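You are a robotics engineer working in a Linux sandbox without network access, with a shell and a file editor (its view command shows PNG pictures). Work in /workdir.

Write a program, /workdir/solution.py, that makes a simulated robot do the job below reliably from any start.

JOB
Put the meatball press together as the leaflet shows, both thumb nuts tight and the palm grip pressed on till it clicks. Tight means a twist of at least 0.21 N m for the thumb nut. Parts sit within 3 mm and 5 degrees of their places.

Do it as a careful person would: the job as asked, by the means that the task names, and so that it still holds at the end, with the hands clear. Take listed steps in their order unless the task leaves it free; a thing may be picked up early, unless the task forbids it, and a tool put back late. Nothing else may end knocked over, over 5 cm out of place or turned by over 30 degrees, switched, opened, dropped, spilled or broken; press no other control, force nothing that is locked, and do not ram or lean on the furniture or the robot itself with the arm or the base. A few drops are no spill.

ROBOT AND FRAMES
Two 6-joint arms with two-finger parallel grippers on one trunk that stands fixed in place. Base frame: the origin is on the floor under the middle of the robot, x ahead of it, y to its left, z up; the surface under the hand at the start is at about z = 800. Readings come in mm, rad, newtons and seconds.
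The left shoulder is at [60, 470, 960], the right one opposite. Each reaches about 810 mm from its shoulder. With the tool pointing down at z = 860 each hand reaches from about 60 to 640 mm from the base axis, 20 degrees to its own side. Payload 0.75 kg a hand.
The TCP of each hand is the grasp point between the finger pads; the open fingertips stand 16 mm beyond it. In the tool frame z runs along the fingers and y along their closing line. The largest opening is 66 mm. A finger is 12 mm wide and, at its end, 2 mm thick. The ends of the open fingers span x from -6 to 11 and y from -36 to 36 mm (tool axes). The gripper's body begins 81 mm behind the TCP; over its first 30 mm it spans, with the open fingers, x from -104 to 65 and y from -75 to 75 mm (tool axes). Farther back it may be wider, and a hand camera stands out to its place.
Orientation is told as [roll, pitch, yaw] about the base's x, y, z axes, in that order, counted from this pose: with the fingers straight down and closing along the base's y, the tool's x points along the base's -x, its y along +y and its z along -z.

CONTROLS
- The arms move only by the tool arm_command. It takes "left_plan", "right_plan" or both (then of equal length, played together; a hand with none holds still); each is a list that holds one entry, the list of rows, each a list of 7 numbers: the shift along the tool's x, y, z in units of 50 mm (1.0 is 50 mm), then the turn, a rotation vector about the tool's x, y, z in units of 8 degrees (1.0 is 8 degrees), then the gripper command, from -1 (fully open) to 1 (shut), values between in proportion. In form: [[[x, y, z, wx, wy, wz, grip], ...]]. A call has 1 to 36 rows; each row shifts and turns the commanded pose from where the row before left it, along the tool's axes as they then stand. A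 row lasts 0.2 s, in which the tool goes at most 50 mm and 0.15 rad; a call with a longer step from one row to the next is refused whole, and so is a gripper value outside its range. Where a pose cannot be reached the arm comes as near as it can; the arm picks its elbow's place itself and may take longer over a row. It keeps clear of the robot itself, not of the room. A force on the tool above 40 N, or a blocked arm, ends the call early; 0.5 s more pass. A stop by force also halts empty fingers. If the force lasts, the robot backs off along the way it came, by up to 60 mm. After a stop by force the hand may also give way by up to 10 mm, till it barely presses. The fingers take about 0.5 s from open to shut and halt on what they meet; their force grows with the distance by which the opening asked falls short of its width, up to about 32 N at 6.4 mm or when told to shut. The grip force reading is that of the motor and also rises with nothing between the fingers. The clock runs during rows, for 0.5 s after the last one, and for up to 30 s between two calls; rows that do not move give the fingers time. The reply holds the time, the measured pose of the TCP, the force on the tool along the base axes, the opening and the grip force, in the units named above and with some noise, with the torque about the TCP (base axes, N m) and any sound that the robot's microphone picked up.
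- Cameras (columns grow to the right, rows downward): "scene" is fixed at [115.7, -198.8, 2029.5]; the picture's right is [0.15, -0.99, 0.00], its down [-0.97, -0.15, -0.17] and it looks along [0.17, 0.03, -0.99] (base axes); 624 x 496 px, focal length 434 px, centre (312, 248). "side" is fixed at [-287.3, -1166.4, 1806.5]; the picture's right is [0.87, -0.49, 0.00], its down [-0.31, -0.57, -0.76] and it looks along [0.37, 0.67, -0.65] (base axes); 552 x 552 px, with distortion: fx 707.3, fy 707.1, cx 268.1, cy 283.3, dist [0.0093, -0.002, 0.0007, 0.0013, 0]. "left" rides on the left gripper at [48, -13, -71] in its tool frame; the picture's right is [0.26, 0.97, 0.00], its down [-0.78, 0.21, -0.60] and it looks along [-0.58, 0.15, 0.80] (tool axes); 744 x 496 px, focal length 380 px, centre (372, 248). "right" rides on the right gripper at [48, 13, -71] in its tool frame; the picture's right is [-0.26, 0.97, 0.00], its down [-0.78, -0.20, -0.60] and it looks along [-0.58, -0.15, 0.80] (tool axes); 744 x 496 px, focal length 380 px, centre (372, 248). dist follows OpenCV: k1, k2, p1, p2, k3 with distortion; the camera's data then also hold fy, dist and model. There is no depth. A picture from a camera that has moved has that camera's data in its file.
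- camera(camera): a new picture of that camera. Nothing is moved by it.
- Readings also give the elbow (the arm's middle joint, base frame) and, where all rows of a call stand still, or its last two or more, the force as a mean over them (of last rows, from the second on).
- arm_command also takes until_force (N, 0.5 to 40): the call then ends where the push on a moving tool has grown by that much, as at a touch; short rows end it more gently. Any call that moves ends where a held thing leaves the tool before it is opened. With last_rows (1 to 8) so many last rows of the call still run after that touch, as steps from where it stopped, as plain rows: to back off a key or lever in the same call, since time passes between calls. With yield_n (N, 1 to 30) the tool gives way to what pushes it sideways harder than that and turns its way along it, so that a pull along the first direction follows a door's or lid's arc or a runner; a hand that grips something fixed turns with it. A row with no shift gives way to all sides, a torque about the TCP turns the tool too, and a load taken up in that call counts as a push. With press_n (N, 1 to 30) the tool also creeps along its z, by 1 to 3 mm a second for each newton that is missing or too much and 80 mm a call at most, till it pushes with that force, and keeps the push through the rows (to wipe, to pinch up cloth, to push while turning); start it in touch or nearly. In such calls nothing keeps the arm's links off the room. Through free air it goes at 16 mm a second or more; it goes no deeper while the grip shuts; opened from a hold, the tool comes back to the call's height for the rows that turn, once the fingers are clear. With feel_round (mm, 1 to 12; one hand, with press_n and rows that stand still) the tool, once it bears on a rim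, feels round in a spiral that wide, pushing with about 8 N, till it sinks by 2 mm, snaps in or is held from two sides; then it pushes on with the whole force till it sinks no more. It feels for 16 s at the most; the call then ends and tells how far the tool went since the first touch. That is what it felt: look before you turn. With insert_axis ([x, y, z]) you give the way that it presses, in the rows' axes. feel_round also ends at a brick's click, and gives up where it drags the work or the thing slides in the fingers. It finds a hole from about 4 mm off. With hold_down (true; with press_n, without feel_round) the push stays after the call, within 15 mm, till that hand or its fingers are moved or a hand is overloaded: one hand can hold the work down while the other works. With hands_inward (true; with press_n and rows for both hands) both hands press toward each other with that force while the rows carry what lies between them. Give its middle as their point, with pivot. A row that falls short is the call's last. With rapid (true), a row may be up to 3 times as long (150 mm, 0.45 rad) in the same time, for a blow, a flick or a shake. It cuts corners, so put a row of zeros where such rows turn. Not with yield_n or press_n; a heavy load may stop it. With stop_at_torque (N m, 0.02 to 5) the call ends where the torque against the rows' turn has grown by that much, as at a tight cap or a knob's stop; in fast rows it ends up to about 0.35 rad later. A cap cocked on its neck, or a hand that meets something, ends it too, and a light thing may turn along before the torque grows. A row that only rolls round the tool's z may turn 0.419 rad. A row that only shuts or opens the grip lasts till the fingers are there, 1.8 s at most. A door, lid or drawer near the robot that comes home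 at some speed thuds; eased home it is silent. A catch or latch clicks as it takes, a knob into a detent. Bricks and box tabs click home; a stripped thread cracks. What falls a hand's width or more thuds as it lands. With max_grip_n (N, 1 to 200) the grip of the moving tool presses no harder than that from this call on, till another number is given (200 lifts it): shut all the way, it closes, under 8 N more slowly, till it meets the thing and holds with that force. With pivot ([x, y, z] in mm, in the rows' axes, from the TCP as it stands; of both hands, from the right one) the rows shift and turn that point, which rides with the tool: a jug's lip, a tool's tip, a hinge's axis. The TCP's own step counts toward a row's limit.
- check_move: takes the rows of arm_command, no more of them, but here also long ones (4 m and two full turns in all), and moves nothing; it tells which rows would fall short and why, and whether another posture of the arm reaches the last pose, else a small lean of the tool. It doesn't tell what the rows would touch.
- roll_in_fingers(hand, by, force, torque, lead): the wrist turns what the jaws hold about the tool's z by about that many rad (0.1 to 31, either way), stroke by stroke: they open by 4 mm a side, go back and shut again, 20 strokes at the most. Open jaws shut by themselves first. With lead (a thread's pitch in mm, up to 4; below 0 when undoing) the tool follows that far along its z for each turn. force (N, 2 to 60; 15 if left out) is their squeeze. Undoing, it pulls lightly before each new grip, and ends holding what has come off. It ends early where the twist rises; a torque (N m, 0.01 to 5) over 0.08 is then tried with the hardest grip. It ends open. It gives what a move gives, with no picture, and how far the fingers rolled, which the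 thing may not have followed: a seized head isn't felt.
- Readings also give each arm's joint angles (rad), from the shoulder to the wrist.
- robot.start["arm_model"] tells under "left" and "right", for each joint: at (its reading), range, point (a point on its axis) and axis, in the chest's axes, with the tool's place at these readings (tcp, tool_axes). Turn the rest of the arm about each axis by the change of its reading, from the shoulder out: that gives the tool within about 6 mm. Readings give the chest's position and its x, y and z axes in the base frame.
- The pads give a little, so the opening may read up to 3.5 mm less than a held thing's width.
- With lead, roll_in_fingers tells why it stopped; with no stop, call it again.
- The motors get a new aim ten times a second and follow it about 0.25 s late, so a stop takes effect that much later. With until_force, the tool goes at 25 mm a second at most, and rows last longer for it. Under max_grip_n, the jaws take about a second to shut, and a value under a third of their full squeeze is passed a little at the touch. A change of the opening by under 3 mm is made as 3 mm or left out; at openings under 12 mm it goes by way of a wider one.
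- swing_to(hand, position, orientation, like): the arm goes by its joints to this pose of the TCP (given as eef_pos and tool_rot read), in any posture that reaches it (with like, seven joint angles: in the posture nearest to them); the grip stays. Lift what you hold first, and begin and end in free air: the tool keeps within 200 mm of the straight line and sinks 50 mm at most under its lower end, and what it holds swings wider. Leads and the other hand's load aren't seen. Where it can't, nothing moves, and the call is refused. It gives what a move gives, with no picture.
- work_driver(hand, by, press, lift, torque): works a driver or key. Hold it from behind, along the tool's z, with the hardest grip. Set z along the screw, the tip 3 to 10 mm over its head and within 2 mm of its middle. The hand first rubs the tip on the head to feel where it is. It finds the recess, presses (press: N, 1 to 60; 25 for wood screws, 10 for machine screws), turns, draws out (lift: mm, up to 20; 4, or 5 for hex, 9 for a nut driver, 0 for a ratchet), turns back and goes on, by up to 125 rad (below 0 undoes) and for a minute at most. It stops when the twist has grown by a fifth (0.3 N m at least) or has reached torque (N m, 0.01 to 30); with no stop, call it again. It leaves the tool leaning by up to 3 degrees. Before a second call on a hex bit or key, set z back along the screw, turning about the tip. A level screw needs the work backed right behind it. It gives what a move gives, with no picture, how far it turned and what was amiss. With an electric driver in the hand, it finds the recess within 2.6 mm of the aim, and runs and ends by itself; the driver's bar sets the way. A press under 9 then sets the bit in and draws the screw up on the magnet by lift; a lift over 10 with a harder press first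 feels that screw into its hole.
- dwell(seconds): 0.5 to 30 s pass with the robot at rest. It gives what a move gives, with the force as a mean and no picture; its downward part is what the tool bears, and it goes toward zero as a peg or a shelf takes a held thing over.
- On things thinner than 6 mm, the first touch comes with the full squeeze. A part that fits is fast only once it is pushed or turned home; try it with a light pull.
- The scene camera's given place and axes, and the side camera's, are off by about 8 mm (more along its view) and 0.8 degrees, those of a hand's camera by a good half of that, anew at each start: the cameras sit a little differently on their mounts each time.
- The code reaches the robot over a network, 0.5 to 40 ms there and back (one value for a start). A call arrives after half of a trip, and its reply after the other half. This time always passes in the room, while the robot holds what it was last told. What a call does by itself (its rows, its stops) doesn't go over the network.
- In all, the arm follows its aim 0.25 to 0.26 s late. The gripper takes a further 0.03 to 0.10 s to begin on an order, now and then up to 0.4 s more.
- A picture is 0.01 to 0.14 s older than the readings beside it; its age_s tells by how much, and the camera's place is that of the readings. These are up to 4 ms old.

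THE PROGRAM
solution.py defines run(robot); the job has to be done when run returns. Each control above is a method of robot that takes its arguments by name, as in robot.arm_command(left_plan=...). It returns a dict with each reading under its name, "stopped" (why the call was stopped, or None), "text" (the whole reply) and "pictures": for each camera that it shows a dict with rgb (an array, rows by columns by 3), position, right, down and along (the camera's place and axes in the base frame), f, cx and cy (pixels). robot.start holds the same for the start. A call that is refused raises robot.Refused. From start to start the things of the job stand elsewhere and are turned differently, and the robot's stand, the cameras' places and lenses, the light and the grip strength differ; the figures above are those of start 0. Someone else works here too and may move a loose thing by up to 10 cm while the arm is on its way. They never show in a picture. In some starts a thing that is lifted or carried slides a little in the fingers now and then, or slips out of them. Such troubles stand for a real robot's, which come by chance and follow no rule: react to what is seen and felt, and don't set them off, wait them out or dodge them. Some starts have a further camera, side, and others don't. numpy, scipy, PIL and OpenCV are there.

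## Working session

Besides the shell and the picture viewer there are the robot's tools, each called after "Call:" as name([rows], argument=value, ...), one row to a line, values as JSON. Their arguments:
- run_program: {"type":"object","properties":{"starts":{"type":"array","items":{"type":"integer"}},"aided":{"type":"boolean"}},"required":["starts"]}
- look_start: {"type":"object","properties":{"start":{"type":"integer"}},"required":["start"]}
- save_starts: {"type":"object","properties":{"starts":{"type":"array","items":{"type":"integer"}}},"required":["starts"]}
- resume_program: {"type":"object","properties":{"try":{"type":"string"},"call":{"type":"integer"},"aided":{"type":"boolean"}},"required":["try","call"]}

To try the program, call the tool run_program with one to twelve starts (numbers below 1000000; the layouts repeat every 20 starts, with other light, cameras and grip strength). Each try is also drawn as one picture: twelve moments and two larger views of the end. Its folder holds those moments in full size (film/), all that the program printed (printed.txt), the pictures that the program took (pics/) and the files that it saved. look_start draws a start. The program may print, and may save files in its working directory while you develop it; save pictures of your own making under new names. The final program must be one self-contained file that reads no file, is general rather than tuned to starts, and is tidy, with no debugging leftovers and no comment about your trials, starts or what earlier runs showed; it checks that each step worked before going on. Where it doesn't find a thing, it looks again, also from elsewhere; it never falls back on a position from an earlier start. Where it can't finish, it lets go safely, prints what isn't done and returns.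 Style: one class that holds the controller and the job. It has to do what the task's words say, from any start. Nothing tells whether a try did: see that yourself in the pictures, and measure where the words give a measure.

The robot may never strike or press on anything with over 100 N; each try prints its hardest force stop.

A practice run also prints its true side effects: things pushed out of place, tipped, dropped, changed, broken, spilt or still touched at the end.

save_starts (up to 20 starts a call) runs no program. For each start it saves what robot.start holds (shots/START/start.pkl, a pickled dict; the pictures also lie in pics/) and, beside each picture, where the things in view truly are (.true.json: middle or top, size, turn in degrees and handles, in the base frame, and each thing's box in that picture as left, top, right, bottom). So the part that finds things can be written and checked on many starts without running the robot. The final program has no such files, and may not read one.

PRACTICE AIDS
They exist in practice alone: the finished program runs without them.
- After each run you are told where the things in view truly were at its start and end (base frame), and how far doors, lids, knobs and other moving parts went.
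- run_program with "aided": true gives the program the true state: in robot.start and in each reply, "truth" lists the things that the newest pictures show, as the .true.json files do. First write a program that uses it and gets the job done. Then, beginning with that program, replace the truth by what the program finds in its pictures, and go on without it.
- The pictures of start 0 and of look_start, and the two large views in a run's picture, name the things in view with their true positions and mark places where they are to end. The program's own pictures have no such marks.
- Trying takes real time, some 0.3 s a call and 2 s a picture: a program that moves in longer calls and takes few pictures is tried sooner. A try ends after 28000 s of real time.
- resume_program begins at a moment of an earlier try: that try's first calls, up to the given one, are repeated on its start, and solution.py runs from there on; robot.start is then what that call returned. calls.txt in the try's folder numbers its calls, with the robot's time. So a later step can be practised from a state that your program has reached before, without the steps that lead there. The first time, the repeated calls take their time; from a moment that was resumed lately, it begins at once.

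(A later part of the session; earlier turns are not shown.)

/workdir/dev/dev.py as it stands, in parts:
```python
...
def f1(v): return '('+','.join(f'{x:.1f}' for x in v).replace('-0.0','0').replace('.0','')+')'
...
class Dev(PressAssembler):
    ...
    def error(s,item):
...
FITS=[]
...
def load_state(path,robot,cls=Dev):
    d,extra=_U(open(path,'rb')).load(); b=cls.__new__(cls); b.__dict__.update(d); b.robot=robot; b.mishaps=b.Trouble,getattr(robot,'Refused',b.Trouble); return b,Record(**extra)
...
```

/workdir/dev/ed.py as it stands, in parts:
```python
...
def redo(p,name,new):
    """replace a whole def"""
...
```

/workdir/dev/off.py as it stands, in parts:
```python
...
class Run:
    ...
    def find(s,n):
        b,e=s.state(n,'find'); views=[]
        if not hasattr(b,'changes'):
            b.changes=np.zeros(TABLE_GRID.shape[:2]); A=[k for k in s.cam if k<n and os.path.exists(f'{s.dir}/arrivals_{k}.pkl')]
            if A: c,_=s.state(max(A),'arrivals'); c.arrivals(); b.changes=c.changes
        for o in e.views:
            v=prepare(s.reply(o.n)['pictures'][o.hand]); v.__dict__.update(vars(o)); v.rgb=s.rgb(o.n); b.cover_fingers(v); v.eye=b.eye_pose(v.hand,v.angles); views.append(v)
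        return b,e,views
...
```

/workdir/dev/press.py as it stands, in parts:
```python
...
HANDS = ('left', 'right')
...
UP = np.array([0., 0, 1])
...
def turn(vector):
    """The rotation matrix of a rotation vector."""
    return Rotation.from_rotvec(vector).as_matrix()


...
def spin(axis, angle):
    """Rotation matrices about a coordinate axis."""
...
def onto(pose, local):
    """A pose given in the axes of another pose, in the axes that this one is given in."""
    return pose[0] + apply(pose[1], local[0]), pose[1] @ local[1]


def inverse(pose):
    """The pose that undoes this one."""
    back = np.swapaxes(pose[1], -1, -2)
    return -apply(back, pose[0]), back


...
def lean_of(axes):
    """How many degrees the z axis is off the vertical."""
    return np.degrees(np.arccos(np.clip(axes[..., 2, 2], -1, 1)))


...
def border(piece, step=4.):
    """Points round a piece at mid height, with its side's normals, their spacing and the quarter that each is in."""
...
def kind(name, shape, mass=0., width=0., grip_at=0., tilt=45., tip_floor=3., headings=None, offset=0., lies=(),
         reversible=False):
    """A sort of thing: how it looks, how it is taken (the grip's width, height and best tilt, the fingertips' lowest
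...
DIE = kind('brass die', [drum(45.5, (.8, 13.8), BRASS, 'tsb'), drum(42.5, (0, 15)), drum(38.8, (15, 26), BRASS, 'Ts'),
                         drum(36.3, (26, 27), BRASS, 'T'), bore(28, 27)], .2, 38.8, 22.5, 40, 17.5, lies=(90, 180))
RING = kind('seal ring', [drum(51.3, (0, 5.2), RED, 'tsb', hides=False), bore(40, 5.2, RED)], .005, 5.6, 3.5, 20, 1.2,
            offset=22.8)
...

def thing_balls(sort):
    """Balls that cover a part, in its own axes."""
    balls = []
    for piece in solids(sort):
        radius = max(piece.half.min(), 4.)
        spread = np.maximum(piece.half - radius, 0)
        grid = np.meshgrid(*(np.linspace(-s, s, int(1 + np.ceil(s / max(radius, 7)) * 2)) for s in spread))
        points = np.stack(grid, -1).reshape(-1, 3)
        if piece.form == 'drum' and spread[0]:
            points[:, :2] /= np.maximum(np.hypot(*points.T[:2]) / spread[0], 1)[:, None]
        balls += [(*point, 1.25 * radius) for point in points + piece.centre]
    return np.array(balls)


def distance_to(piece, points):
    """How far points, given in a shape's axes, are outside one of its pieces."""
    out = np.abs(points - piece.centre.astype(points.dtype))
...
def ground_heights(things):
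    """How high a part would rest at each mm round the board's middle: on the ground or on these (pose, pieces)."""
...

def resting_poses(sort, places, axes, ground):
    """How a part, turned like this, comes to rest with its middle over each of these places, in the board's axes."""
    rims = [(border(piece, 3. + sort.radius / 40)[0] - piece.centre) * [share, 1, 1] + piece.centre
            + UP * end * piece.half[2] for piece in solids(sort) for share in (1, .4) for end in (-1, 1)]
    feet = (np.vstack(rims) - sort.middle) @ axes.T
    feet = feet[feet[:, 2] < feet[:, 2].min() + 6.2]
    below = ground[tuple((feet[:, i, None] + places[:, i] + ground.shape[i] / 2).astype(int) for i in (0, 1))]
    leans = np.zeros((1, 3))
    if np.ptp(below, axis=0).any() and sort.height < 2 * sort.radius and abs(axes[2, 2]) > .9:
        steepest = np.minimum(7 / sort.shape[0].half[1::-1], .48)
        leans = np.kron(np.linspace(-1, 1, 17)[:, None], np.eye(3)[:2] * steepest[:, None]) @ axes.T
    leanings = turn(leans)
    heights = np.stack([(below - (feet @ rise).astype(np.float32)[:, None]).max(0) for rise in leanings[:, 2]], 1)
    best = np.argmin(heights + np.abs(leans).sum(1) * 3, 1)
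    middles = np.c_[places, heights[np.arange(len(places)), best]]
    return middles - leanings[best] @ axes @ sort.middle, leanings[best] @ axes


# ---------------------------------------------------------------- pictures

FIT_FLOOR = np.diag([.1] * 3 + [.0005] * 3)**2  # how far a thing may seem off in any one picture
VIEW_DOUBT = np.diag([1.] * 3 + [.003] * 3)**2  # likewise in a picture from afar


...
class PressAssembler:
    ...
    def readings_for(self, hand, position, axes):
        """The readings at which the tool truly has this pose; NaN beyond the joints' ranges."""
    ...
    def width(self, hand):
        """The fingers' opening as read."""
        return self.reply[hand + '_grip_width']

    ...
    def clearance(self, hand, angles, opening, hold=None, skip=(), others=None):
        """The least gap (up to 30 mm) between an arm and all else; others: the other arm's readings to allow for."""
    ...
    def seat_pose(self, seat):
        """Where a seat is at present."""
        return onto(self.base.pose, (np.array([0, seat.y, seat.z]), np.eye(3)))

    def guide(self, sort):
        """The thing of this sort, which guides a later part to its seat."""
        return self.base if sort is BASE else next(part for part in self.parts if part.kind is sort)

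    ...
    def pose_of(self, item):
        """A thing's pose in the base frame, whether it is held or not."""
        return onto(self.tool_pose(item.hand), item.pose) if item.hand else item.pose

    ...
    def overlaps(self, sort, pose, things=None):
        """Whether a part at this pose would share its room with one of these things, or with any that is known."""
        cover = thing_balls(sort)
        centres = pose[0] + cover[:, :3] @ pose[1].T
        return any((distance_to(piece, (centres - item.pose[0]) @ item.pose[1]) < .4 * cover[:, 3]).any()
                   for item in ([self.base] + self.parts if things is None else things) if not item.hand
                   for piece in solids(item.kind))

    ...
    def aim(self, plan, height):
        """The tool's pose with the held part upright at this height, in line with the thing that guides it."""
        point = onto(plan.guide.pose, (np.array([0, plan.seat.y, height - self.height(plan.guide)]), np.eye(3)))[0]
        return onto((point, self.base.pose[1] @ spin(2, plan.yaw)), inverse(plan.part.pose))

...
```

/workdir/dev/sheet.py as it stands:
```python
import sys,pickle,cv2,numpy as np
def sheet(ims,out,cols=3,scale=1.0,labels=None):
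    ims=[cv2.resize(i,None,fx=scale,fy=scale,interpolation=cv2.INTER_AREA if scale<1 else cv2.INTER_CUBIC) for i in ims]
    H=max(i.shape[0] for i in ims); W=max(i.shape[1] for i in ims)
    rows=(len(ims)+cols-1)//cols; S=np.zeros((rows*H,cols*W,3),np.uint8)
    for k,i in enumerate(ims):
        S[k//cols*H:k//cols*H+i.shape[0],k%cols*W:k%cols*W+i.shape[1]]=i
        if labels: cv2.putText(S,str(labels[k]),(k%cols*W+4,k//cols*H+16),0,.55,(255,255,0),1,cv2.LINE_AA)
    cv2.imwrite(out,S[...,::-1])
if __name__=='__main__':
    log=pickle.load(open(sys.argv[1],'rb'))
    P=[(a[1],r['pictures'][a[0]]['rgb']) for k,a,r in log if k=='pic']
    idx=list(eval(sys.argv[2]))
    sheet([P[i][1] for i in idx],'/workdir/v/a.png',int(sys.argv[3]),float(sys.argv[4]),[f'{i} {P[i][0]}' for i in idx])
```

```bash
cd /workdir/dev && cat off.py dev.py exp_ring.py ed.py build.py; ls ../runs | tail -12; ls ../runs/042_start221 | grep -E 'find|state' | tail -20
```

```text
"""offline replays of looks and finds of a run"""
from dev import *
import glob,json
from sheet import sheet
class Run:
    def __init__(s,name):
        s.dir=glob.glob(f'/workdir/runs/{name}*')[0]; s.log=pickle.load(open(s.dir+'/log.pkl','rb'))
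        cams=[e for e in s.log if e[1]=='camera']; files=sorted((f for f in glob.glob(s.dir+'/pics/*.png') if not os.path.basename(f).startswith('000')),key=lambda f:int(os.path.basename(f).split('_')[0]))
        files=files[len(files)-len(cams):]
        s.cam={e[0]:(e,f) for e,f in zip(cams,files)}
        assert all(f.endswith(e[2]['camera']+'.png') for e,f in s.cam.values()),'picture order'
        s.looks=sorted(int(f.split('_')[-1][:-4]) for f in glob.glob(s.dir+'/look_*.pkl'))
    def reply(s,n):
        e,f=s.cam[n]; h=e[2]['camera']; return {**e[3],'pictures':{h:{**e[3]['pictures'][h],'rgb':cv2.imread(f)[...,::-1].copy()}}}
    def rgb(s,n): return cv2.imread(s.cam[n][1])[...,::-1].copy()
    def robot(s,n):
        T=[e[3]['truth'] for e in s.log if e[0]<=n and e[3].get('truth')]
        r=Record(n=n-1,truth=T[-1] if T else [],start={'truth':T[0] if T else []})
        def camera(camera): r.n+=1; return s.reply(n)
        r.camera=camera; r.n=n-2
        def dwell(seconds): r.n+=1; return [e[3] for e in s.log if e[0]<n and 'time' in e[3]][-1]
        r.dwell=dwell; return r
    def state(s,n,kind='look'):
        b,e=load_state(f'{s.dir}/{kind}_{n}.pkl',s.robot(n)); b.saving=False; return b,e
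    def look(s,n):
        b,e=s.state(n); v=b.look(e.hand,*e.wanted); v.rgb=s.rgb(n); return b,e,v
    def find(s,n):
        b,e=s.state(n,'find'); views=[]
        if not hasattr(b,'changes'):
            b.changes=np.zeros(TABLE_GRID.shape[:2]); A=[k for k in s.cam if k<n and os.path.exists(f'{s.dir}/arrivals_{k}.pkl')]
            if A: c,_=s.state(max(A),'arrivals'); c.arrivals(); b.changes=c.changes
        for o in e.views:
            v=prepare(s.reply(o.n)['pictures'][o.hand]); v.__dict__.update(vars(o)); v.rgb=s.rgb(o.n); b.cover_fingers(v); v.eye=b.eye_pose(v.hand,v.angles); views.append(v)
        return b,e,views
def draw(view,fits,scale=1):
    im=cv2.resize((255*(view.rgb/255.)**.75).astype(np.uint8),None,fx=scale,fy=scale,interpolation=cv2.INTER_CUBIC)
    c,_=cv2.findContours(cv2.resize(view.free.astype(np.uint8),im.shape[1::-1],interpolation=0),cv2.RETR_LIST,cv2.CHAIN_APPROX_NONE); cv2.drawContours(im,c,-1,(120,0,120),1)
    for f in fits:
        if hasattr(f,'edges'):
            for u,w in zip(f.edges.pixels,f.shares):
                cv2.circle(im,tuple((((u+.5)*scale-.5)*16).astype(int)),14,((0,255,0) if w>.2 else (255,0,255)) if getattr(f,'good',1) else ((255,128,0) if w>.2 else (255,0,0)),-1,cv2.LINE_AA,4)
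    return im
if __name__=='__main__':
    # off.py RUN looks [crop px] [cols]
    R=Run(sys.argv[1]); ims=[]; ns=list(eval(sys.argv[2])); crop=int(sys.argv[3]) if len(sys.argv)>3 else 0
    for n in ns:
        b,e,v=R.look(n); fits=[i.fit for i in [b.base,b.board]+b.parts if hasattr(i,'fit') and (any(i is w for w in (*e.wanted,b.base,b.board)) or not i.hand and np.linalg.norm(i.pose[0]-v.eye[0])<330)]
        if crop:
            k=500/crop; im=draw(v,fits,k); w=e.wanted[0]; P,Q=b.pose_of(w); c=project(v,P+Q[:,2]*w.kind.height/2)*k
            ims.append(cv2.getRectSubPix(im,(500,500),tuple(map(float,c))))
        else: ims.append(draw(v,fits))
    sheet(ims,'/workdir/v/a.png',int(sys.argv[4]) if len(sys.argv)>4 else (3 if crop else 2),1,ns)
import pickle,time,sys,traceback,os
from press import *
import press
np.set_printoptions(precision=1,suppress=True,linewidth=200)
KINDS={'catch cup':CUP,'short spacer':SHORT_SPACER,'cradle plate':CRADLE,'brass die':DIE,'seal ring':RING,'press barrel':BARREL,'press plunger':PLUNGER,'long spacer':LONG_SPACER,'bridge bar':BRIDGE,'thumb nut':NUT,'palm grip':PALM_GRIP}
def _kinds(): return {k:v for k,v in vars(press).items() if isinstance(v,Record) and hasattr(v,'shape') and hasattr(v,'mass')}
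class _P(pickle.Pickler):
    def persistent_id(s,o):
        if isinstance(o,Record) and hasattr(o,'mass'):
            for k,v in _kinds().items():
                if v is o: return k
class _U(pickle.Unpickler):
    def persistent_load(s,k): return _kinds()[k]
def f1(v): return '('+','.join(f'{x:.1f}' for x in v).replace('-0.0','0').replace('.0','')+')'
class Tap:
    def __init__(s,robot,n=0): s.r=robot; s.start=robot.start; s.Refused=robot.Refused; s.n=n; s.log=[]; s.truth=robot.start.get('truth',[]); s.last=None
    def __getattr__(s,k):
        def f(**a):
            s.n+=1; r=getattr(s.r,k)(**a)
            if k=='camera': s.last=r
            s.log.append((s.n,k,a,{**r,'pictures':{c:{x:y for x,y in p.items() if x!='rgb'} for c,p in r.get('pictures',{}).items()}}))
            if r.get('truth'): s.truth=r['truth']
            if r.get('stopped'): print(f'  #{s.n} STOPPED',r['stopped'])
            if 'heard' in r.get('text',''): print(f'  #{s.n} HEARD',r['text'].partition('heard:')[2][:60].split('\n')[0])
            return r
        return f
class Dev(PressAssembler):
    saving=True
    def save(s,name,**extra):
        if s.saving:
            with open(name,'wb') as f: _P(f).dump(({k:v for k,v in s.__dict__.items() if k not in ('robot','mishaps','survey')},extra))
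    def error(s,item):
        T=s.robot.truth; b=[t for t in T if t['name']=='press base']
        if b: s.tb=b[0]
        c=[t for t in T if KINDS.get(t['name']) is item.kind]
        if not c or not hasattr(s,'tb'): return ''
        P,R=s.pose_of(item); mine=(P+R[:,2]*item.kind.height/2-s.base.pose[0])@s.base.pose[1]
        rel=[(np.array(t['centre'])-[*s.tb['centre'][:2],809])@spin(2,np.radians(s.tb['yaw']+90)) for t in c]
        i=np.argmin([np.linalg.norm(r-mine) for r in rel])
        return f'at{f1(mine)} e{f1(mine-rel[i])} t{np.degrees(np.arccos(min(R[2,2],1))):.0f}/{c[i]["tilt"]}'
    def look(s,hand,*wanted):
        n=s.robot.n+2; s.save(f'look_{n}.pkl',hand=hand,wanted=wanted or getattr(s,'inspecting',())); t0=time.time()
        v=super().look(hand,*wanted)
        q=lambda f:f'{f.quality*100:.0f}/{f.support:.0f}/s{f.surprise:.0f}'+('' if f.good else '!') if f.count else '-'
        bad=[f'{p.kind.name}:{q(p.fit)}' for p in s.parts if hasattr(p,'fit') and p.fit.count>25 and not p.fit.good and not any(p is w for w in wanted) and getattr(p.fit,'told',0)==0]
        for p in s.parts:
            if hasattr(p,'fit'): p.fit.told=1
        print(f'  #{n} {hand[0]} B{q(s.base.fit)}',*[f'{q(w.fit)} {s.error(w)}' for w in wanted],*bad,flush=True)
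        return v
    def retrace(s,part,views):
        before=part.pose; super().retrace(part,views)
        if part.pose is not before: print(f'  SLID #{s.robot.n} {part.kind.name} by {np.linalg.norm(part.pose[0]-before[0]):.0f} turn {np.degrees(np.linalg.norm(turn_vector(part.pose[1]@before[1].T))):.0f}')
    def inspect(s,plan,hands):
        s.inspecting=(plan.part,)
        try: super().inspect(plan,hands)
        finally: s.inspecting=()
        f=plan.part.fit; print(f'      held {f.quality*100:.0f}/{f.support:.0f}/s{f.surprise:.0f}'+('' if f.good else '!'),s.error(plan.part),flush=True)
    def arrivals(s):
        s.save(f'arrivals_{s.robot.n+1}.pkl'); r=super().arrivals(); T=s.robot.truth; b=[t for t in T if t['name']=='draining board']
        loose=[(t['name'],(np.array(t['centre'])-b[0]['centre'])[:2]) for t in T if b and any(k is KINDS.get(t['name']) for k in s.unknown_parts())] if b else []
        print(f'  ARRIVED #{s.robot.n}',*map(f1,r),'true',*[f1(v) for _,v in loose],flush=True); return r
    def centre(s,plan):
        loc=lambda:f1((s.pose_of(plan.part)[0]-s.base.pose[0])@s.base.pose[1]); a=loc(); n=s.robot.n; super().centre(plan); s.state(plan.hand,f'centre {a}->{loc()} in {s.robot.n-n}')
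    def view_from(s,hand):
        v=super().view_from(hand); v.n=s.robot.n; return v
    def state(s,h,tag):
        r=s.reply; print(f'  #{s.robot.n} {tag} F{f1(r[h+"_force"])} w{r[h+"_grip_width"]}',flush=True)
    def wiggle(s,plan,start,end,radius):
        super().wiggle(plan,start,end,radius); s.state(plan.hand,f'wiggle {radius} to {end:.0f}: {s.height(plan.part):.1f}')
    def release(s,plan):
        s.state(plan.hand,f'release at {s.height(plan.part):.1f}'); super().release(plan)
    def take(s,plan,**k):
        z=plan.grip[1][:,2]; style=np.degrees([bearing_of(z),np.arccos(-z[2]),np.pi*(plan.grip[1][2,0]>1e-6)])
        print(f'== {plan.part.kind.name} {plan.hand} {f1(style)} y{plan.seat.y:.0f} cost {plan.cost:.1f} #{s.robot.n} t{s.reply["time"]:.0f} real {time.time()-T0:.0f}',f'd{plan.depth}',k or '',flush=True); super().take(plan,**k); s.state(plan.hand,f'gripped {s.reply[plan.hand+"_grip_force"]} N')
    def fit_part(s):
        s.save(f'state_{s.robot.n}.pkl'); super().fit_part()
    def tighten(s,nut):
        s.save(f'state_{s.robot.n}.pkl'); print(f'== tighten y{nut.seat.y} #{s.robot.n} real {time.time()-T0:.0f}'); super().tighten(nut); print('   ',nut.strokes.hand,np.degrees(nut.strokes.tilt),np.degrees(nut.strokes.headings))
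    def swing(s,nut,a,b):
        t=super().swing(nut,a,b)
        if b<a: s.tw.append(t)
        return t
    def stroke(s,nut):
        s.tw=[]; r=super().stroke(nut); c=[t for t in s.robot.truth if t['name']=='thumb nut' and abs(t['centre'][1]-nut.pose[0][1])<30]
        print(f'    #{s.robot.n}',' '.join(f'{t*100:.0f}' for t in s.tw),*[(t['foot_top_z'][0]-809,t['yaw']) for t in c],f'{nut.strokes.height:.1f}',flush=True); return r
    def candidates(s,*a):
        f=super().candidates(*a); FITS.extend(f); return f
    def find(s,views,*a):
        s.save(f'find_{s.robot.n}.pkl',views=[Record(n=v.n,hand=v.hand,angles=v.angles,opening=v.opening,balls=v.balls) for v in views],a=a)
        n=len(s.parts); FITS.clear(); super().find(views,*a); t=s.robot.truth
        if n==0: s.robot.truth=s.robot.start.get('truth',[])
        for p in s.parts[n:]: print('  FOUND' if n else '  found',p.kind.name,max(f'{f.merit:.2f}' for f in FITS if f.pose is p.pose),s.error(p))
        s.robot.truth=t; print('  missing',[k.name for k in s.unknown_parts()],f'real {time.time()-T0:.0f}',flush=True)
FITS=[]
T0=time.time()
def load_state(path,robot,cls=Dev):
    d,extra=_U(open(path,'rb')).load(); b=cls.__new__(cls); b.__dict__.update(d); b.robot=robot; b.mishaps=b.Trouble,getattr(robot,'Refused',b.Trouble); return b,Record(**extra)
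def guarded(f,n=0):
    def run(robot):
        t=Tap(robot,n); out=sys.stdout; sys.stdout=open('trace.txt','w',buffering=1)
        try: f(t)
        except Exception: traceback.print_exc(file=sys.stdout,limit=-3)
        print(f'end #{t.n} real {time.time()-T0:.0f}'); pickle.dump(t.log,open('log.pkl','wb')); sys.stdout=out
        for l in open('trace.txt'):
            if any(k in l for k in ('Trouble','Error','FOUND','end #','Giving','Not done','together','DROP','ARRIVED')) and 'raise' not in l: print(l.strip()[:120])
    return run
run=guarded(lambda t:Dev(t).work())
def resumed(path,n):
    def f(t):
        b,_=load_state(f'/workdir/runs/{path}/state_{n}.pkl',t); b.reply=t.start; b.survey=lambda:None; b.work()
    return guarded(f,n)
class Clumsy(Dev):
    """drops parts on purpose in mid-carry"""
    share=.3
    def tighten(s,nut): pass
    def bring(s,plan):
        if not hasattr(s,'dice'): s.dice=np.random.default_rng(int(abs(sum(s.robot.start['left_eef_pos'])*10))); s.dropped=[]
        s.armed=plan.part.kind.name not in s.dropped and len(s.tried)==1 and s.dice.random()<s.share
        try: super().bring(plan)
        finally: s.armed=False
    def follow(s,hand,path,openings=None,touching=False,push=0.):
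        a=s.arm[hand]
        if getattr(s,'armed',0) and a.held and len(path)>10:
            s.armed=False; k=int(s.dice.integers(1,min(len(path)-2,18))); sort=a.held.kind; s.dropped.append(sort.name)
            super().follow(hand,path[:k+2],[0]*k+[min(sort.width+10,66)]*2,True); z=s.height(a.held); s.grip(hand,min(sort.width+10,66),3); s.grip(hand,0,4)
            print(f'  DROP #{s.robot.n} {sort.name} row {k}/{len(path)} from {z:.0f} w{s.width(hand)}'); raise s.Trouble('injected')
        return super().follow(hand,path,openings,touching,push)
from dev import *
press.ATTEMPTS=3
class X(Dev):
    def assemble(s):
        s.attempt(s.survey)
        for step in s.steps[:5]:
            while not all(seat.part for seat in step):
                s.tried=[]; s.attempt(s.fit_part)
    def line_up(s,plan,height):
        if plan.part.kind is RING: s.save(f'line_{s.robot.n}.pkl',plan=plan,height=height); print(f'  line_up #{s.robot.n} to {height:.1f} base',f1(s.base.pose[0]),f'{np.degrees(bearing_of(s.base.pose[1][:,0])):.1f}')
        super().line_up(plan,height)
    def settle(s,hand,pose,*a,**k):
        super().settle(hand,pose,*a,**k)
        if s.arm[hand].held and s.arm[hand].held.kind is RING: s.state(hand,'settled '+f1(s.tool_pose(hand)[0]-pose[0]))
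run=guarded(lambda t:X(t).work())
def sub(p,a,b,n=1):
    p='/workdir/dev/src/'+[f for f in __import__('os').listdir('/workdir/dev/src') if f.startswith(p)][0] if p[0].isdigit() else p
    t=open(p).read(); assert a in t,(p,a); open(p,'w').write(t.replace(a,b) if n==0 else t.replace(a,b,n))
def redo(p,name,new):
    """replace a whole def"""
    import re,os
    p='/workdir/dev/src/'+[f for f in os.listdir('/workdir/dev/src') if f.startswith(p)][0]
    L=open(p).read().split('\n'); i=[k for k,l in enumerate(L) if l.lstrip().startswith(f'def {name}(')][0]; ind=len(L[i])-len(L[i].lstrip()); j=i+1
    while j<len(L) and (not L[j].strip() or len(L[j])-len(L[j].lstrip())>ind): j+=1
    while not L[j-1].strip(): j-=1
    open(p,'w').write('\n'.join(L[:i]+(new.strip('\n').split('\n') if new else [])+L[j+(not new):]))
import glob,sys
def build():
    t=''.join(open(f).read() for f in sorted(glob.glob('/workdir/dev/src/*.py')))
    open('/workdir/dev/press.py','w').write(t); return t
if __name__=='__main__':
    t=build()
    if len(sys.argv)>1 and sys.argv[1]=='final': open('/workdir/solution.py','w').write(t)
    elif len(sys.argv)>1: open('/workdir/solution.py','w').write(f"import sys\nsys.path.insert(0,'/workdir/dev')\nfrom {sys.argv[1]} import run\n")
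040_start131
040_start211
040_start31
040_start51
041_start217
041_start218
041_start219
041_start220
041_start221
041_start231
042_start221
042_start231
find_47.pkl
find_490.pkl
find_511.pkl
find_533.pkl
state_163.pkl
state_227.pkl
state_286.pkl
state_381.pkl
state_47.pkl
state_478.pkl
state_95.pkl
```

```bash
cd /workdir/dev/src && grep -n "def contrast" -A28 08_pictures.py; grep -n "def has_its_colour" -A16 08_pictures.py; grep -n "def even_merit" -A8 08_pictures.py; sed -n 60,158p 20_motion.py
```

```text
219:def contrast(view, sort, poses, gap):
220-    """For poses that lie close together: the contrast in look across a thing's edges, and how much of them shows."""
221-    centre = poses[0].mean(0), poses[1][len(poses[1]) // 2]
222-    model = outline(sort, view, centre)
223-    model = chosen(model, np.flatnonzero(model.look != PLAIN))
224-    model = chosen(model, slice(None, None, 1 + len(model.look) // 40))
225-    at_centre, tangents, outward = (project(view, centre[0] + (model.points + way) @ centre[1].T)
226-                                    for way in (0, model.tangents, model.outward))
227-    normals = (tangents - at_centre)[:, ::-1] * [-1, 1]
228-    reach = max(1.5, gap * view.focal / np.linalg.norm(centre[0] - view.eye[0]))
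229-    lengths = np.linalg.norm(normals, axis=1) + 1e-9
230-    normals *= (np.copysign(reach, ((outward - at_centre) * normals).sum(1)) / lengths)[:, None]
231-    position, axes = onto(inverse(view.eye), poses)
232-    points = np.c_[model.points, np.ones(len(normals))].T.astype(np.float32)
233-    x, y, z = (np.c_[axes[:, i], position[:, i]].astype(np.float32) @ points for i in range(3))
234-    height, width = view.free.shape
235-    pixels = [(value * view.focal / np.maximum(z, 1) + middle + .5).astype(np.int32)
236-              for value, middle in zip((x, y), view.middle.tolist())]
237-    outside, edge, inside = (np.clip(pixels[0] + shift[0], 0, width - 1)
238-                             + width * np.clip(pixels[1] + shift[1], 0, height - 1)
239-                             for shift in np.rint([normals.T, 0 * normals.T, -normals.T]).astype(np.int32))
240-    weights = np.bincount(model.group)[model.group]**-.6 * np.where(model.look == GREY, .3, 1)
241-    shows = view.free.take(edge) * (weights / (weights.sum() + 1e-6)).astype(np.float32)
242-    step = view.maps.take(inside + model.look * view.free.size) - view.maps.take(outside + model.look * view.free.size)
243-    return (np.clip(step * 2, -.2, 1) * shows).sum(1), shows.sum(1)
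244-
245-
246-def rectangle_in(view, sort, middle, reach):
247-    """The pose of a coloured slab, within reach (x, y) of middle, that suits a view from above best, and how well."""
210:def has_its_colour(views, fits):
211-    """Whether, in these views, a thing is red or brass just inside those of its fitted edges where it should be."""
212-    tints = []
213-    for view, edges in [(view, fit.edges) for view, fit in zip(views, fits) if fit.count]:
214-        rows, columns = nearest_pixels(view, edges.pixels - edges.normals * np.maximum(1.5 * edges.scale, 2)[:, None])
215-        tints += list(view.maps[edges.look, rows, columns][np.isin(edges.look, (RED, BRASS))])
216-    return not tints or np.median(tints) > .15
217-
218-
219-def contrast(view, sort, poses, gap):
220-    """For poses that lie close together: the contrast in look across a thing's edges, and how much of them shows."""
221-    centre = poses[0].mean(0), poses[1][len(poses[1]) // 2]
222-    model = outline(sort, view, centre)
223-    model = chosen(model, np.flatnonzero(model.look != PLAIN))
224-    model = chosen(model, slice(None, None, 1 + len(model.look) // 40))
225-    at_centre, tangents, outward = (project(view, centre[0] + (model.points + way) @ centre[1].T)
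226-                                    for way in (0, model.tangents, model.outward))
202:def even_merit(fit):
203-    """How well a fit suits its view, with a long stretch of edge counting for no more than a short one."""
204-    if not fit.count:
205-        return 0.
206-    weights = fit.edges.weight * np.minimum(5 / np.bincount(fit.edges.group, fit.edges.weight)[fit.edges.group], 1)
207-    return (weights @ fit.shares - fit.surprise / 8) / (weights.sum() + 10)
208-
209-
210-def has_its_colour(views, fits):
        return angles

    def width(self, hand):
        """The fingers' opening as read."""
        return self.reply[hand + '_grip_width']

    # ------------------------------------------------------------ moving

    def aims(self, hand, path, pushes):
        """The poses to command, from now on, that lead the joints along path despite sag, friction and a push down."""
        arm = self.arm[hand]
        path, push = np.vstack([arm.goal, path]), np.r_[arm.push, pushes]
        slack = [arm.slack]
        for step in np.diff(path, axis=0):
            slack.append(np.clip(slack[-1] + step / 6e-4, -1, 1))
        own, carried = weight_torques(path, (arm.held.kind.mass if arm.held else 0.) - push[:, None, None] / 9.81)
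        origins, frames = links(path + arm.friction * slack - SAG * own - GIVE * carried)
        return origins[:, 6], frames[:, 5], slack

    def follow(self, hand, path, openings=None, touching=False, push=0.):
        """Plays one row for each set of joint angles, and tells whether all were played.

        Unless touching, a stop is trouble and the next move counts from the readings.
        """
        arm = self.arm[hand]
        path = np.array(path, float)
        openings = [arm.opening] * len(path) if openings is None else openings
        pushes = np.linspace(arm.push, push, len(path) + 1)[1:]
        positions, axes, slack = self.aims(hand, path, pushes)
        back = np.swapaxes(axes[:-1], 1, 2)
        shifts, turns = apply(back, np.diff(positions, axis=0)), turn_vector(back @ axes[1:])
        if np.linalg.norm(shifts, axis=1).max() > 49 or np.linalg.norm(turns, axis=1).max() > .147:
            shares = np.linspace(0, 1, 2 * len(path) + 1)[1:]
            halves = resampled(np.vstack([arm.goal, path]), shares, np.arange(len(path) + 1))
            return self.follow(hand, halves, np.repeat(openings, 2), touching, push)
        rows = np.c_[shifts / 50, turns / np.radians(8), np.clip(1 - 2 * np.array(openings) / FULL_OPENING, -1, 1)]
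        arm.free = False
        for first in range(0, len(rows), 36):
            last = min(first + 36, len(rows))
            self.note(self.robot.arm_command(**{hand + '_plan': [rows[first:last].tolist()]}))
            arm.goal, arm.slack = path[last - 1], slack[last]
            arm.opening, arm.push = openings[last - 1], pushes[last - 1]
            if self.reply['stopped']:
                arm.goal, arm.slack, arm.push = self.joints(hand), np.zeros(6), 0.
                if not touching:
                    raise self.Trouble(f'the {hand} arm was stopped: {self.reply["stopped"]}')
                return False
        if not touching:
            arm.goal, arm.free = self.joints(hand), True
        return True

    def sweep(self, way, speed=30., rate=.085):
        """Rows along a way through joint space, given by its corners, at about this speed (mm) and rate (rad) each."""
        way = resampled(way, np.linspace(0, 1, 8 * len(way) - 7), np.arange(len(way)))
        origins, frames = links(way)
        shifts = np.linalg.norm(np.diff(origins[:, 6], axis=0), axis=1)
        twists = np.linalg.norm(turn_vector(np.swapaxes(frames[:-1, 5], 1, 2) @ frames[1:, 5]), axis=1)
        steps = np.abs(np.diff(way, axis=0)).max(1)
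        rows = np.r_[0, np.cumsum(np.max([shifts / speed, twists / rate, steps / .15], 0) + 1e-9)]
        return resampled(way, eased(int(1 + rows[-1])), rows)

    def line(self, hand, start, end, speed=10., rate=.05):
        """Rows that take the tool straight from one pose to another."""
        twist = turn_vector(end[1] @ start[1].T)
        t = eased(int(1 + max(np.linalg.norm(end[0] - start[0]) / speed, np.linalg.norm(twist) / rate)))[:, None]
        return self.reach(hand, (start[0] + t * (end[0] - start[0]), turn(t * twist) @ start[1]))

    def slide(self, hand, pose, speed=10., touching=False):
        """Moves the tool straight to a pose."""
        path = self.line(hand, self.tool_pose(hand, self.arm[hand].goal), pose, speed)
        return self.follow(hand, np.vstack([path, path[-1]]), touching=touching)

    def miss(self, hand, pose, points=((0, 0, 0),)):
        """How far these points (tool frame) are at most from where a pose would have them: level, and in height."""
        position, axes = self.tool_pose(hand)
        miss = position - pose[0] + np.array(points, float) @ (axes - pose[1]).T
        return np.array([np.hypot(*miss.T[:2]).max(), np.abs(miss[:, 2]).max()])

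    def settle(self, hand, pose, points=((0, 0, 0),), across=.5, along=1.5):
        """Corrects the tool's pose till these points (tool frame) are in place; lets up where it is blocked."""
        arm, target, in_vain = self.arm[hand], self.reach(hand, pose), np.zeros(6)
        self.rest()
        for _ in range(8):
            if (self.miss(hand, pose, points) < [across, along]).all():
                break
            before, slack = self.joints(hand), arm.slack
            self.follow(hand, np.vstack([self.sweep([arm.goal, target], 10.), target]))
            in_vain += target - arm.goal
            if np.linalg.norm(links(target + in_vain)[0][6] - links(target)[0][6]) > 16:
                self.follow(hand, self.sweep([arm.goal, arm.goal - in_vain], 10.))
                break
            reversed_ = (slack * arm.slack < -.8) & (np.abs(target - before) > 2e-3) & np.isin(range(6), (1, 2))
            shortfall = (target - arm.goal) * arm.slack * reversed_
            arm.friction = np.clip(arm.friction + .15 * shortfall, .6 * FRICTION, 1.5 * FRICTION)

    def grip(self, hand, opening, rows=2):
        """Sets the fingers' opening with the arm at rest."""
        return self.follow(hand, [self.arm[hand].goal] * rows, [opening] * rows, touching=True)
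```

```bash
cd /workdir/runs && ls 042_start231 | grep -E 'find|state|line' | tr '\n' ' '; echo; grep -n "seal ring" 042_start231/trace.txt | head; tail -45 042_start231/trace.txt | cut -c1-170; echo ======; tail -60 042_start221/trace.txt | cut -c1-170
```

```text
find_47.pkl line_340.pkl line_359.pkl line_372.pkl state_153.pkl state_209.pkl state_259.pkl state_319.pkl state_47.pkl state_96.pkl 
4:  found seal ring 0.67 at(51.6,-235.6,9.9) e(1.6,-0.6,-0.1) t0/0
129:== seal ring right (80,20,0) y0 cost 4.3 #319 t527 real 1019 d1 
      held 50/57/s3 at(3.3,-3.3,122.8) e(0.3,-0.3,-0.2) t3/2
  #283 l B45/58/s1
  #285 r B46/22/s0
      held 50/57/s1 at(-2.5,0.2,101.5) e(-0.5,0.2,0.5) t1/1
  #294 l B48/59/s1
  #296 r B44/25/s0
      held 53/60/s4 at(0.1,0.6,105.5) e(0.1,-0.4,0.5) t0/0
  #306 wiggle 0 to 79: 82.2 F(-1.3,-1.1,0) w38.4
  #308 l B46/63/s1
  #310 r B47/19/s0
      held 49/44/s3 at(-0.5,-0.3,95.3) e(-0.5,-0.3,0.3) t0/1
  #312 centre (-0.2,0.1,80.7)->(0,-0.1,80.5) in 1 F(-0.3,-0.4,1.5) w38.4
  #312 release at 80.5 F(-0.3,-0.4,1.5) w38.4
  #317 l B42/72/s1 36/40/s1 at(-0.2,-0.3,93.8) e(-0.2,0.7,0.8) t1/0
  #319 r B41/30/s3 51/64/s2 at(-0.1,-0.6,93.6) e(-0.1,0.4,0.6) t1/0
== seal ring right (80,20,0) y0 cost 4.3 #319 t527 real 1019 d1 
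  #323 r B- 70/61/s1 at(49.5,-236.1,10.1) e(-0.5,-1.1,0.1) t1/0
  #328 r B- 65/44/s1 at(49.5,-236.2,10) e(-0.5,-1.2,0) t1/0
  #331 gripped 32.6 N F(2.8,0.6,5) w4.6
  #334 r B2/0/s0!
      held 60/32/s10 at(49.5,-231.7,55.1) e(-0.5,-1.7,0.1) t2/2
  #338 l B37/49/s1
  #340 r B49/26/s2
      held 48/26/s0 at(-1.5,-0.4,134.8) e(-0.5,-0.4,-0.2) t1/1
  line_up #340 to 112.2 base (408,11.7,808.7) 0.3
  #346 settled (0,0.2,-0.3) F(-1.4,-1.6,-3.2) w4.2
  #348 l B38/46/s1
  #350 r B53/19/s1 bridge bar:18/10/s0!
      held 50/27/s2 at(0.1,-0.1,115.5) e(0.1,-0.1,-0.5) t0/0
  #355 settled (0.2,-0.2,0.6) F(4.5,5.7,-2) w4.2
  #357 l B40/47/s1
  #359 r B53/20/s2 bridge bar:21/11/s0!
      held 53/29/s0 at(-0.3,-0.5,116.4) e(-0.3,0.5,-0.6) t0/1
  line_up #359 to 107.3 base (408,11.7,808.7) 0.3
  #368 settled (0.7,0.6,1.4) F(1.5,2.6,3.3) w4.2
  #370 l B37/44/s3
  #372 r B63/20/s1 bridge bar:6/3/s1!
      held 44/24/s3 at(0.7,0.2,110.7) e(-0.3,0.2,0.7) t0/1
  line_up #372 to 107.6 base (407.9,11.7,808.7) 0.3
  #378 settled (-0.3,0,0.4) F(-3.2,-3.4,0.7) w4.2
  #378 release at 108.0 F(-3.2,-3.4,0.7) w4.2
  #383 l B39/52/s0 73/31/s2 at(0.2,-0.4,97.6) e(0.2,-0.4,0.6) t1/0
  #385 r B55/35/s2 78/37/s3 at(-0.2,-0.1,97.9) e(-0.2,-0.1,0.9) t0/0
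Not done: fitting the barrel, fitting the plunger, fitting the long spacer, fitting the long spacer, fitting the bridge bar, fitting the thumb nut, fitting the thumb nut,
end #387 real 1217
======
  #406 r B67/37/s2
      held 59/28/s2 at(-2.1,-0.4,140.2) e(-0.1,0.6,0.2) t1/1
  line_up #406 to 110.5 base (401,61.3,808.8) -0.1
  #415 settled (0.1,0.7,-2.8) F(9.6,13.1,0.5) w3.7
  #417 l B30/23/s1
  #419 r B77/37/s1
      held 78/37/s1 at(-0.7,-0.9,110) e(0.3,0.1,0) t4/4
  #428 settled (0,-0.8,-0.6) F(-5.4,-6.8,-0.2) w3.7
  #430 l B29/22/s1
  #432 r B76/40/s1
      held 72/34/s1 at(-0.7,-1,112) e(0.3,0,0) t1/1
  line_up #432 to 106.5 base (401,61.3,808.8) -0.1
  #440 settled (-1.1,2.5,-0.8) F(-9,-12.8,0.2) w3.7
  #442 l B36/26/s1
  #444 r B77/39/s1
      held 76/36/s1 at(-1.3,2.4,108.8) e(-0.3,0.4,-0.2) t1/0
  line_up #444 to 106.5 base (401,61.3,808.8) -0.1
  #449 settled (-6.3,2.9,0.5) F(-0.4,1.2,-2.3) w3.7
  #451 l B31/22/s0 brass die:19/14/s5!
  #453 r B86/46/s2 brass die:7/5/s1!
      held 63/29/s0 at(-6.9,3.9,110.1) e(0.1,-0.1,0.1) t0/1
  #458 settled (-5.4,3.1,0.1) F(-2.2,-3.5,1.5) w3.7
  #460 l B30/21/s0 brass die:16/12/s5!
  #462 r B89/45/s1 brass die:9/6/s6!
      held 56/26/s0 at(-6,3.5,109.4) e(0,-0.5,0.4) t1/1
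  #467 settled (-5.6,3.4,0.6) F(0.7,0,-0.9) w3.7
  #469 l B31/22/s0 brass die:20/14/s6!
  #471 r B82/45/s2 brass die:7/5/s4!
      held 57/27/s0 at(-6.4,4.7,110.2) e(-0.4,-0.3,0.2) t1/1
  #471 release at 107.6 F(0.4,0.6,0) w3.7
  #476 l B38/41/s1 13/6/s3! at(0,0,97.6) e(6,-7,-5.4) t0/35
  #478 r B80/76/s0 38/15/s4 at(-2.1,1.6,103.3) e(3.9,-5.4,0.3) t2/35
Trouble: the seal ring is not down on its seat
Trouble: there is no way to grip the seal ring
  ARRIVED #481 true
  #484 l B56/105/s1
  #487 l B61/98/s0
  #490 l B48/118/s1
  missing ['seal ring'] real 1567
  #493 l B44/106/s1
  #496 l B53/80/s3
  #499 l B47/82/s2
  #502 l B64/40/s0
  #505 l B41/9/s1
  #508 l B72/12/s2
  #511 l B47/62/s1
  missing ['seal ring'] real 1607
  #515 r B49/120/s1
  #518 r B48/86/s1
  #521 r B67/40/s1
  #524 r B88/23/s0
  #527 r B90/35/s0
  #530 r B-
  #533 r B51/68/s1
  FOUND seal ring 0.22 at(-2.7,2.9,94.1) e(3.3,-4.1,-8.9) t8/35
  missing [] real 1661
Trouble: there is no way to grip the seal ring
Giving up: a step went wrong 3 times
Not done: fitting the seal ring, fitting the barrel, fitting the plunger, fitting the long spacer, fitting the long spacer, fitting the bridge bar, fitting the thumb nut,
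end #534 real 1674
```

```bash
cd /workdir/dev && python3 build.py && export OPENBLAS_NUM_THREADS=1 && for d in ../runs/*; do n=$(ls $d | grep -c '^look_'); [ $n -gt 100 ] && echo -n "$(basename $d):$n "; done; echo; cat t_blk.py | head -30
```

```text
029_start1:195 029_start3:190 029_start8:111 030_start0:140 030_start16:197 030_start3:201 030_start5:187 030_start8:155 031_start10:170 031_start11:319 031_start12:174 031_start13:111 031_start14:191 031_start15:200 032_start11:226 032_start17:190 032_start18:196 032_start19:195 032_start2:212 032_start7:188 033_start20:190 033_start21:214 033_start24:110 033_start26:212 033_start29:213 033_start33:233 036_start104:194 036_start111:200 037_start111:221 037_start116:197 037_start119:207 037_start131:234 037_start151:204 037_start171:202 042_start221:109 
from off import *
R=Run('042_start221')
b,e=R.state(444,'line'); plan=e.plan; hand='right'
def why(a,hold=None):
    c,r=b.balls(hand,a[None],b.width(hand),hold); out=[]
    names=['stand','board','leaflet']+[i.kind.name for i in [b.base]+b.parts if not i.hand]
    for k,((p,ax),pieces) in enumerate(b.obstacles()):
        for j,piece in enumerate(pieces):
            d=distance_to(piece,(c[0]-p)@ax)-r
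            if d.min()<14:
                P,A=b.tool_pose(hand,a); out.append((round(float(d.min()),1),names[k],j,f1((c[0][d.argmin()]-P)@A)))
    return sorted(out)[:5]
t=b.reach(hand,b.aim(plan,e.height)); print('target',t.round(3).tolist(),why(t)); P,A=b.tool_pose(hand,t); print(P-b.base.pose[0],A.round(2).tolist())
print('ring in tool',plan.part.pose[0],'tips',[onto((P,A),(np.array([x,y,16.]),np.eye(3)))[0]-b.base.pose[0] for x in(-1.6,8.3) for y in (-3,3)])
for n,k,a,r in R.log:
    if 406<=n<=471 and k!='camera':
        b.reply=r; q=b.joints(hand); rows=np.array(a['right_plan'][0]) if 'right_plan' in a else np.zeros((1,7))
        print(n,k[:5],len(rows),'cmd',f1(A@rows[:,:3].sum(0)*50),'at',f1(b.tool_pose(hand,q)[0]-P),'dq',((q-t)*1000).round().astype(int).tolist(),'F',f1(r['right_force']),'M',np.round(r['right_moment'],2).tolist())
```

```bash
cd /workdir/dev && cat > t_gap.py <<'E'
from off import *
import collections
out=collections.defaultdict(list)
for d in sorted(glob.glob('/workdir/runs/03[2367]_start*')):
    name=os.path.basename(d)
    fs=glob.glob(d+'/look_*.pkl')
    if len(fs)<100: continue
    for f in fs:
        try: b,e=load_state(f,Record())
        except Exception as x: print(name,x); break
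        for h in HANDS:
            p=b.arm[h].held
            if p and e.hand==h and b.tried and np.linalg.norm((b.pose_of(p)[0]-b.seat_pose(b.tried[-1].seat)[0])[:2])<8:
                plan=b.tried[-1]
                if not hasattr(plan,'yaw'): continue
                seat=plan.seat
                poses=[b.aim(plan,z) for z in np.linspace(seat.z,seat.z+seat.drop+4,4)]
                a=np.array([b.readings_for(h,*q) for q in poses])
                skip=[b.guide(DIE)] if p.kind is RING else []
                g=b.clearance(h,a,b.width(h),skip=skip,others=()).min()
                out[p.kind.name].append((round(float(g),1),name,int(f.split('_')[-1][:-4])))
for k,v in out.items():
    v.sort(); print(k,len(v),'median',v[len(v)//2][0],v[:4])
E
export OPENBLAS_NUM_THREADS=1; time python3 t_gap.py
```

```text
short spacer 170 median 5.0 [(1.7, '037_start119', 195), (1.7, '037_start119', 209), (1.7, '037_start119', 218), (1.9, '037_start119', 190)]
catch cup 70 median 7.4 [(6.1, '032_start19', 99), (6.1, '033_start29', 80), (6.2, '032_start19', 77), (6.3, '037_start111', 82)]
long spacer 156 median 5.4 [(4.6, '033_start26', 653), (4.7, '033_start26', 638), (4.8, '032_start18', 528), (4.8, '032_start18', 535)]
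plunger 63 median 28.5 [(20.1, '037_start116', 502), (20.5, '037_start151', 473), (20.5, '037_start151', 487), (20.6, '037_start116', 521)]
seal ring 75 median 6.0 [(1.7, '032_start18', 348), (1.9, '032_start18', 361), (1.9, '032_start18', 371), (1.9, '037_start171', 373)]
barrel 65 median 14.1 [(5.2, '037_start116', 446), (5.2, '037_start116', 459), (5.2, '037_start116', 469), (5.4, '037_start116', 441)]
thumb nut 107 median 9.5 [(3.9, '033_start29', 879), (4.0, '033_start29', 887), (4.1, '033_start29', 874), (4.1, '037_start116', 798)]
bridge bar 115 median 4.5 [(3.4, '036_start111', 701), (3.5, '036_start111', 689), (3.5, '036_start111', 696), (3.5, '036_start111', 714)]
cradle plate 88 median 11.9 [(5.5, '033_start20', 282), (5.5, '033_start20', 290), (5.6, '033_start20', 272), (5.9, '033_start20', 267)]
palm grip 54 median 12.0 [(11.7, '032_start7', 1229), (11.7, '036_start104', 1255), (11.7, '037_start151', 1321), (11.8, '032_start11', 1410)]
brass die 63 median 10.0 [(9.2, '033_start26', 431), (9.3, '033_start26', 415), (9.3, '033_start26', 420), (9.3, '037_start151', 284)]
real	0m44.378s
user	0m16.168s
sys	0m4.492s
```

```bash
cd /workdir/dev && python3 - <<'E'
from ed import *
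redo('07','thing_balls','''
def thing_balls(sort):
    """Balls that cover a part, in its own axes."""
    if sort is RING:
        return np.c_[spin(2, np.arange(32) * np.pi / 16)[..., 0] * sort.offset + sort.middle, [3.6] * 32]
    balls = []
    for piece in solids(sort):
        radius = max(piece.half.min(), 4.)
        spread = np.maximum(piece.half - radius, 0)
        grid = np.meshgrid(*(np.linspace(-s, s, int(1 + np.ceil(s / max(radius, 7)) * 2)) for s in spread))
        points = np.stack(grid, -1).reshape(-1, 3)
        if piece.form == 'drum' and spread[0]:
            points[:, :2] /= np.maximum(np.hypot(*points.T[:2]) / spread[0], 1)[:, None]
        balls += [(*point, 1.25 * radius) for point in points + piece.centre]
    return np.array(balls)
''')
redo('07','resting_poses','''
def resting_poses(sort, places, axes, ground):
    """How a part, turned like this, comes to rest with its middle over each of these places, in the board's axes."""
    def under(points):
        return ground[tuple((points[:, i, None] + places[:, i] + ground.shape[i] / 2).astype(int) for i in (0, 1))]

    inner = [.8, .8, 1] if sort is RING else [.4, 1, 1]
    rims = [(border(piece, 3. + sort.radius / 40)[0] - piece.centre) * share + piece.centre + UP * end * piece.half[2]
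            for piece in solids(sort) for share in (1, inner) for end in (-1, 1)]
    feet = (np.vstack(rims) - sort.middle) @ axes.T
    feet = feet[feet[:, 2] < feet[:, 2].min() + (1 if sort is RING else 6.2)]
    leans = np.zeros((1, 3))
    if np.ptp(under(feet), axis=0).any() and sort.height < 2 * sort.radius and abs(axes[2, 2]) > .9:
        steepest = np.minimum(7 / sort.shape[0].half[1::-1], .48)
        leans = np.kron(np.linspace(-1, 1, 17)[:, None], np.eye(3)[:2] * steepest[:, None]) @ axes.T
        if sort is RING:
            leans = np.kron(np.linspace(0, .65, 14)[:, None], spin(2, np.arange(16) * np.pi / 8)[..., 0])
    leanings = turn(leans)
    heights = np.stack([(under(leant) - leant[:, 2:]).max(0) for leant in feet @ np.swapaxes(leanings, 1, 2)], 1)
    best = np.argmin(heights + np.linalg.norm(leans, axis=1) * 3, 1)
    middles = np.c_[places, heights[np.arange(len(places)), best]]
    return middles - leanings[best] @ axes @ sort.middle, leanings[best] @ axes
''')
E
python3 build.py; cat > t_lean.py <<'E'
from off import *
R=Run('042_start221')
for n in (490,511,533):
    b,e,views=R.find(n); t0=time.time()
    b.find(views,*e.a)
    for f in sorted(FITS,key=lambda f:-f.merit)[:5]:
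        print('   ',f'{f.merit:.2f} ev {f.evidence:.1f}',b.error(f),'overlap',b.overlaps(f.kind,f.pose))
    print(n,len(views),e.a,time.time()-t0)
b,e,views=R.find(490)
ground=ground_heights([(onto(inverse(b.board.pose),i.pose),[p for p in solids(i.kind) if p.half[0]>12]) for i in [b.base]+[p for p in b.parts if p.seat]])
c=onto(inverse(b.board.pose),b.base.pose)[0]
offs=np.array([[0,0],[3,0],[-6,7],[-18,5],[12,0],[25,0],[0,25],[35,0],[45,0]],float)
P,A=resting_poses(RING,c[:2]+offs,np.eye(3),ground)
for o,p,a in zip(offs,P,A): print(o,f1(p+a@RING.middle-c),lean_of(a).round())
E
export OPENBLAS_NUM_THREADS=1; python3 t_lean.py
```

```text
  FOUND seal ring 0.38 at(-5.7,6.5,102.7) e(0.3,-0.5,-0.3) t34/35
  missing [] real 4
    0.38 ev 3.6 at(-5.7,6.5,102.7) e(0.3,-0.5,-0.3) t34/35 overlap True
    0.10 ev -0.8 at(-2.9,2.5,103.8) e(3.1,-4.5,0.8) t2/35 overlap True
    0.07 ev -1.1 at(-3.9,3.9,103.1) e(2.1,-3.1,0.1) t5/35 overlap True
    0.06 ev -0.9 at(2.3,-0.6,96.7) e(8.3,-7.6,-6.3) t2/35 overlap True
490 3 (0.3, True, (np.float64(-132.33739067978797), np.float64(-128.8289109713292)), (np.float64(127.66260932021203), np.float64(131.1710890286708))) 3.91522479057312
  FOUND seal ring 0.41 at(-4.8,7,103) e(1.2,0,0) t35/35
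  missing [] real 14
    0.41 ev 6.4 at(-4.8,7,103) e(1.2,0,0) t35/35 overlap True
    0.26 ev 2.5 at(-3.3,5.3,98.4) e(2.7,-1.7,-4.6) t17/35 overlap True
    0.11 ev -0.8 at(-2.3,3.2,102.8) e(3.7,-3.8,-0.2) t5/35 overlap True
    0.06 ev -2.0 at(1.8,1.9,104.6) e(7.8,-5.1,1.6) t5/35 overlap True
    0.02 ev -0.3 at(51.2,-74.8,14.4) e(57.2,-81.8,-88.6) t36/35 overlap True
511 10 (0.3, True) 9.151781797409058
  FOUND seal ring 0.42 at(-5.5,6.4,103.1) e(0.5,-0.6,0.1) t34/35
  missing [] real 30
    0.42 ev 7.3 at(-5.5,6.4,103.1) e(0.5,-0.6,0.1) t34/35 overlap True
    0.24 ev 1.6 at(-2.5,2.9,92.8) e(3.5,-4.1,-10.2) t5/35 overlap True
    0.08 ev -1.8 at(-3.3,2.8,102.9) e(2.7,-4.2,-0.1) t5/35 overlap True
    0.04 ev -2.9 at(-0.1,2,104.7) e(5.9,-5,1.7) t6/35 overlap True
533 17 (0.17, True) 14.027034997940063
[0. 0.] (0,0,105.8) 14.0
[3. 0.] (3,0,105.9) 23.0
[-6.  7.] (-6,7,104.8) 32.0
[-18.   5.] (-18,5,103.6) 37.0
[12.  0.] (12,0,105.1) 37.0
[25.  0.] (25,0,100.9) 37.0
[ 0. 25.] (0,25,100.9) 37.0
[35.  0.] (35,0,96.9) 37.0
[45.  0.] (45,0,74.6) 37.0
```

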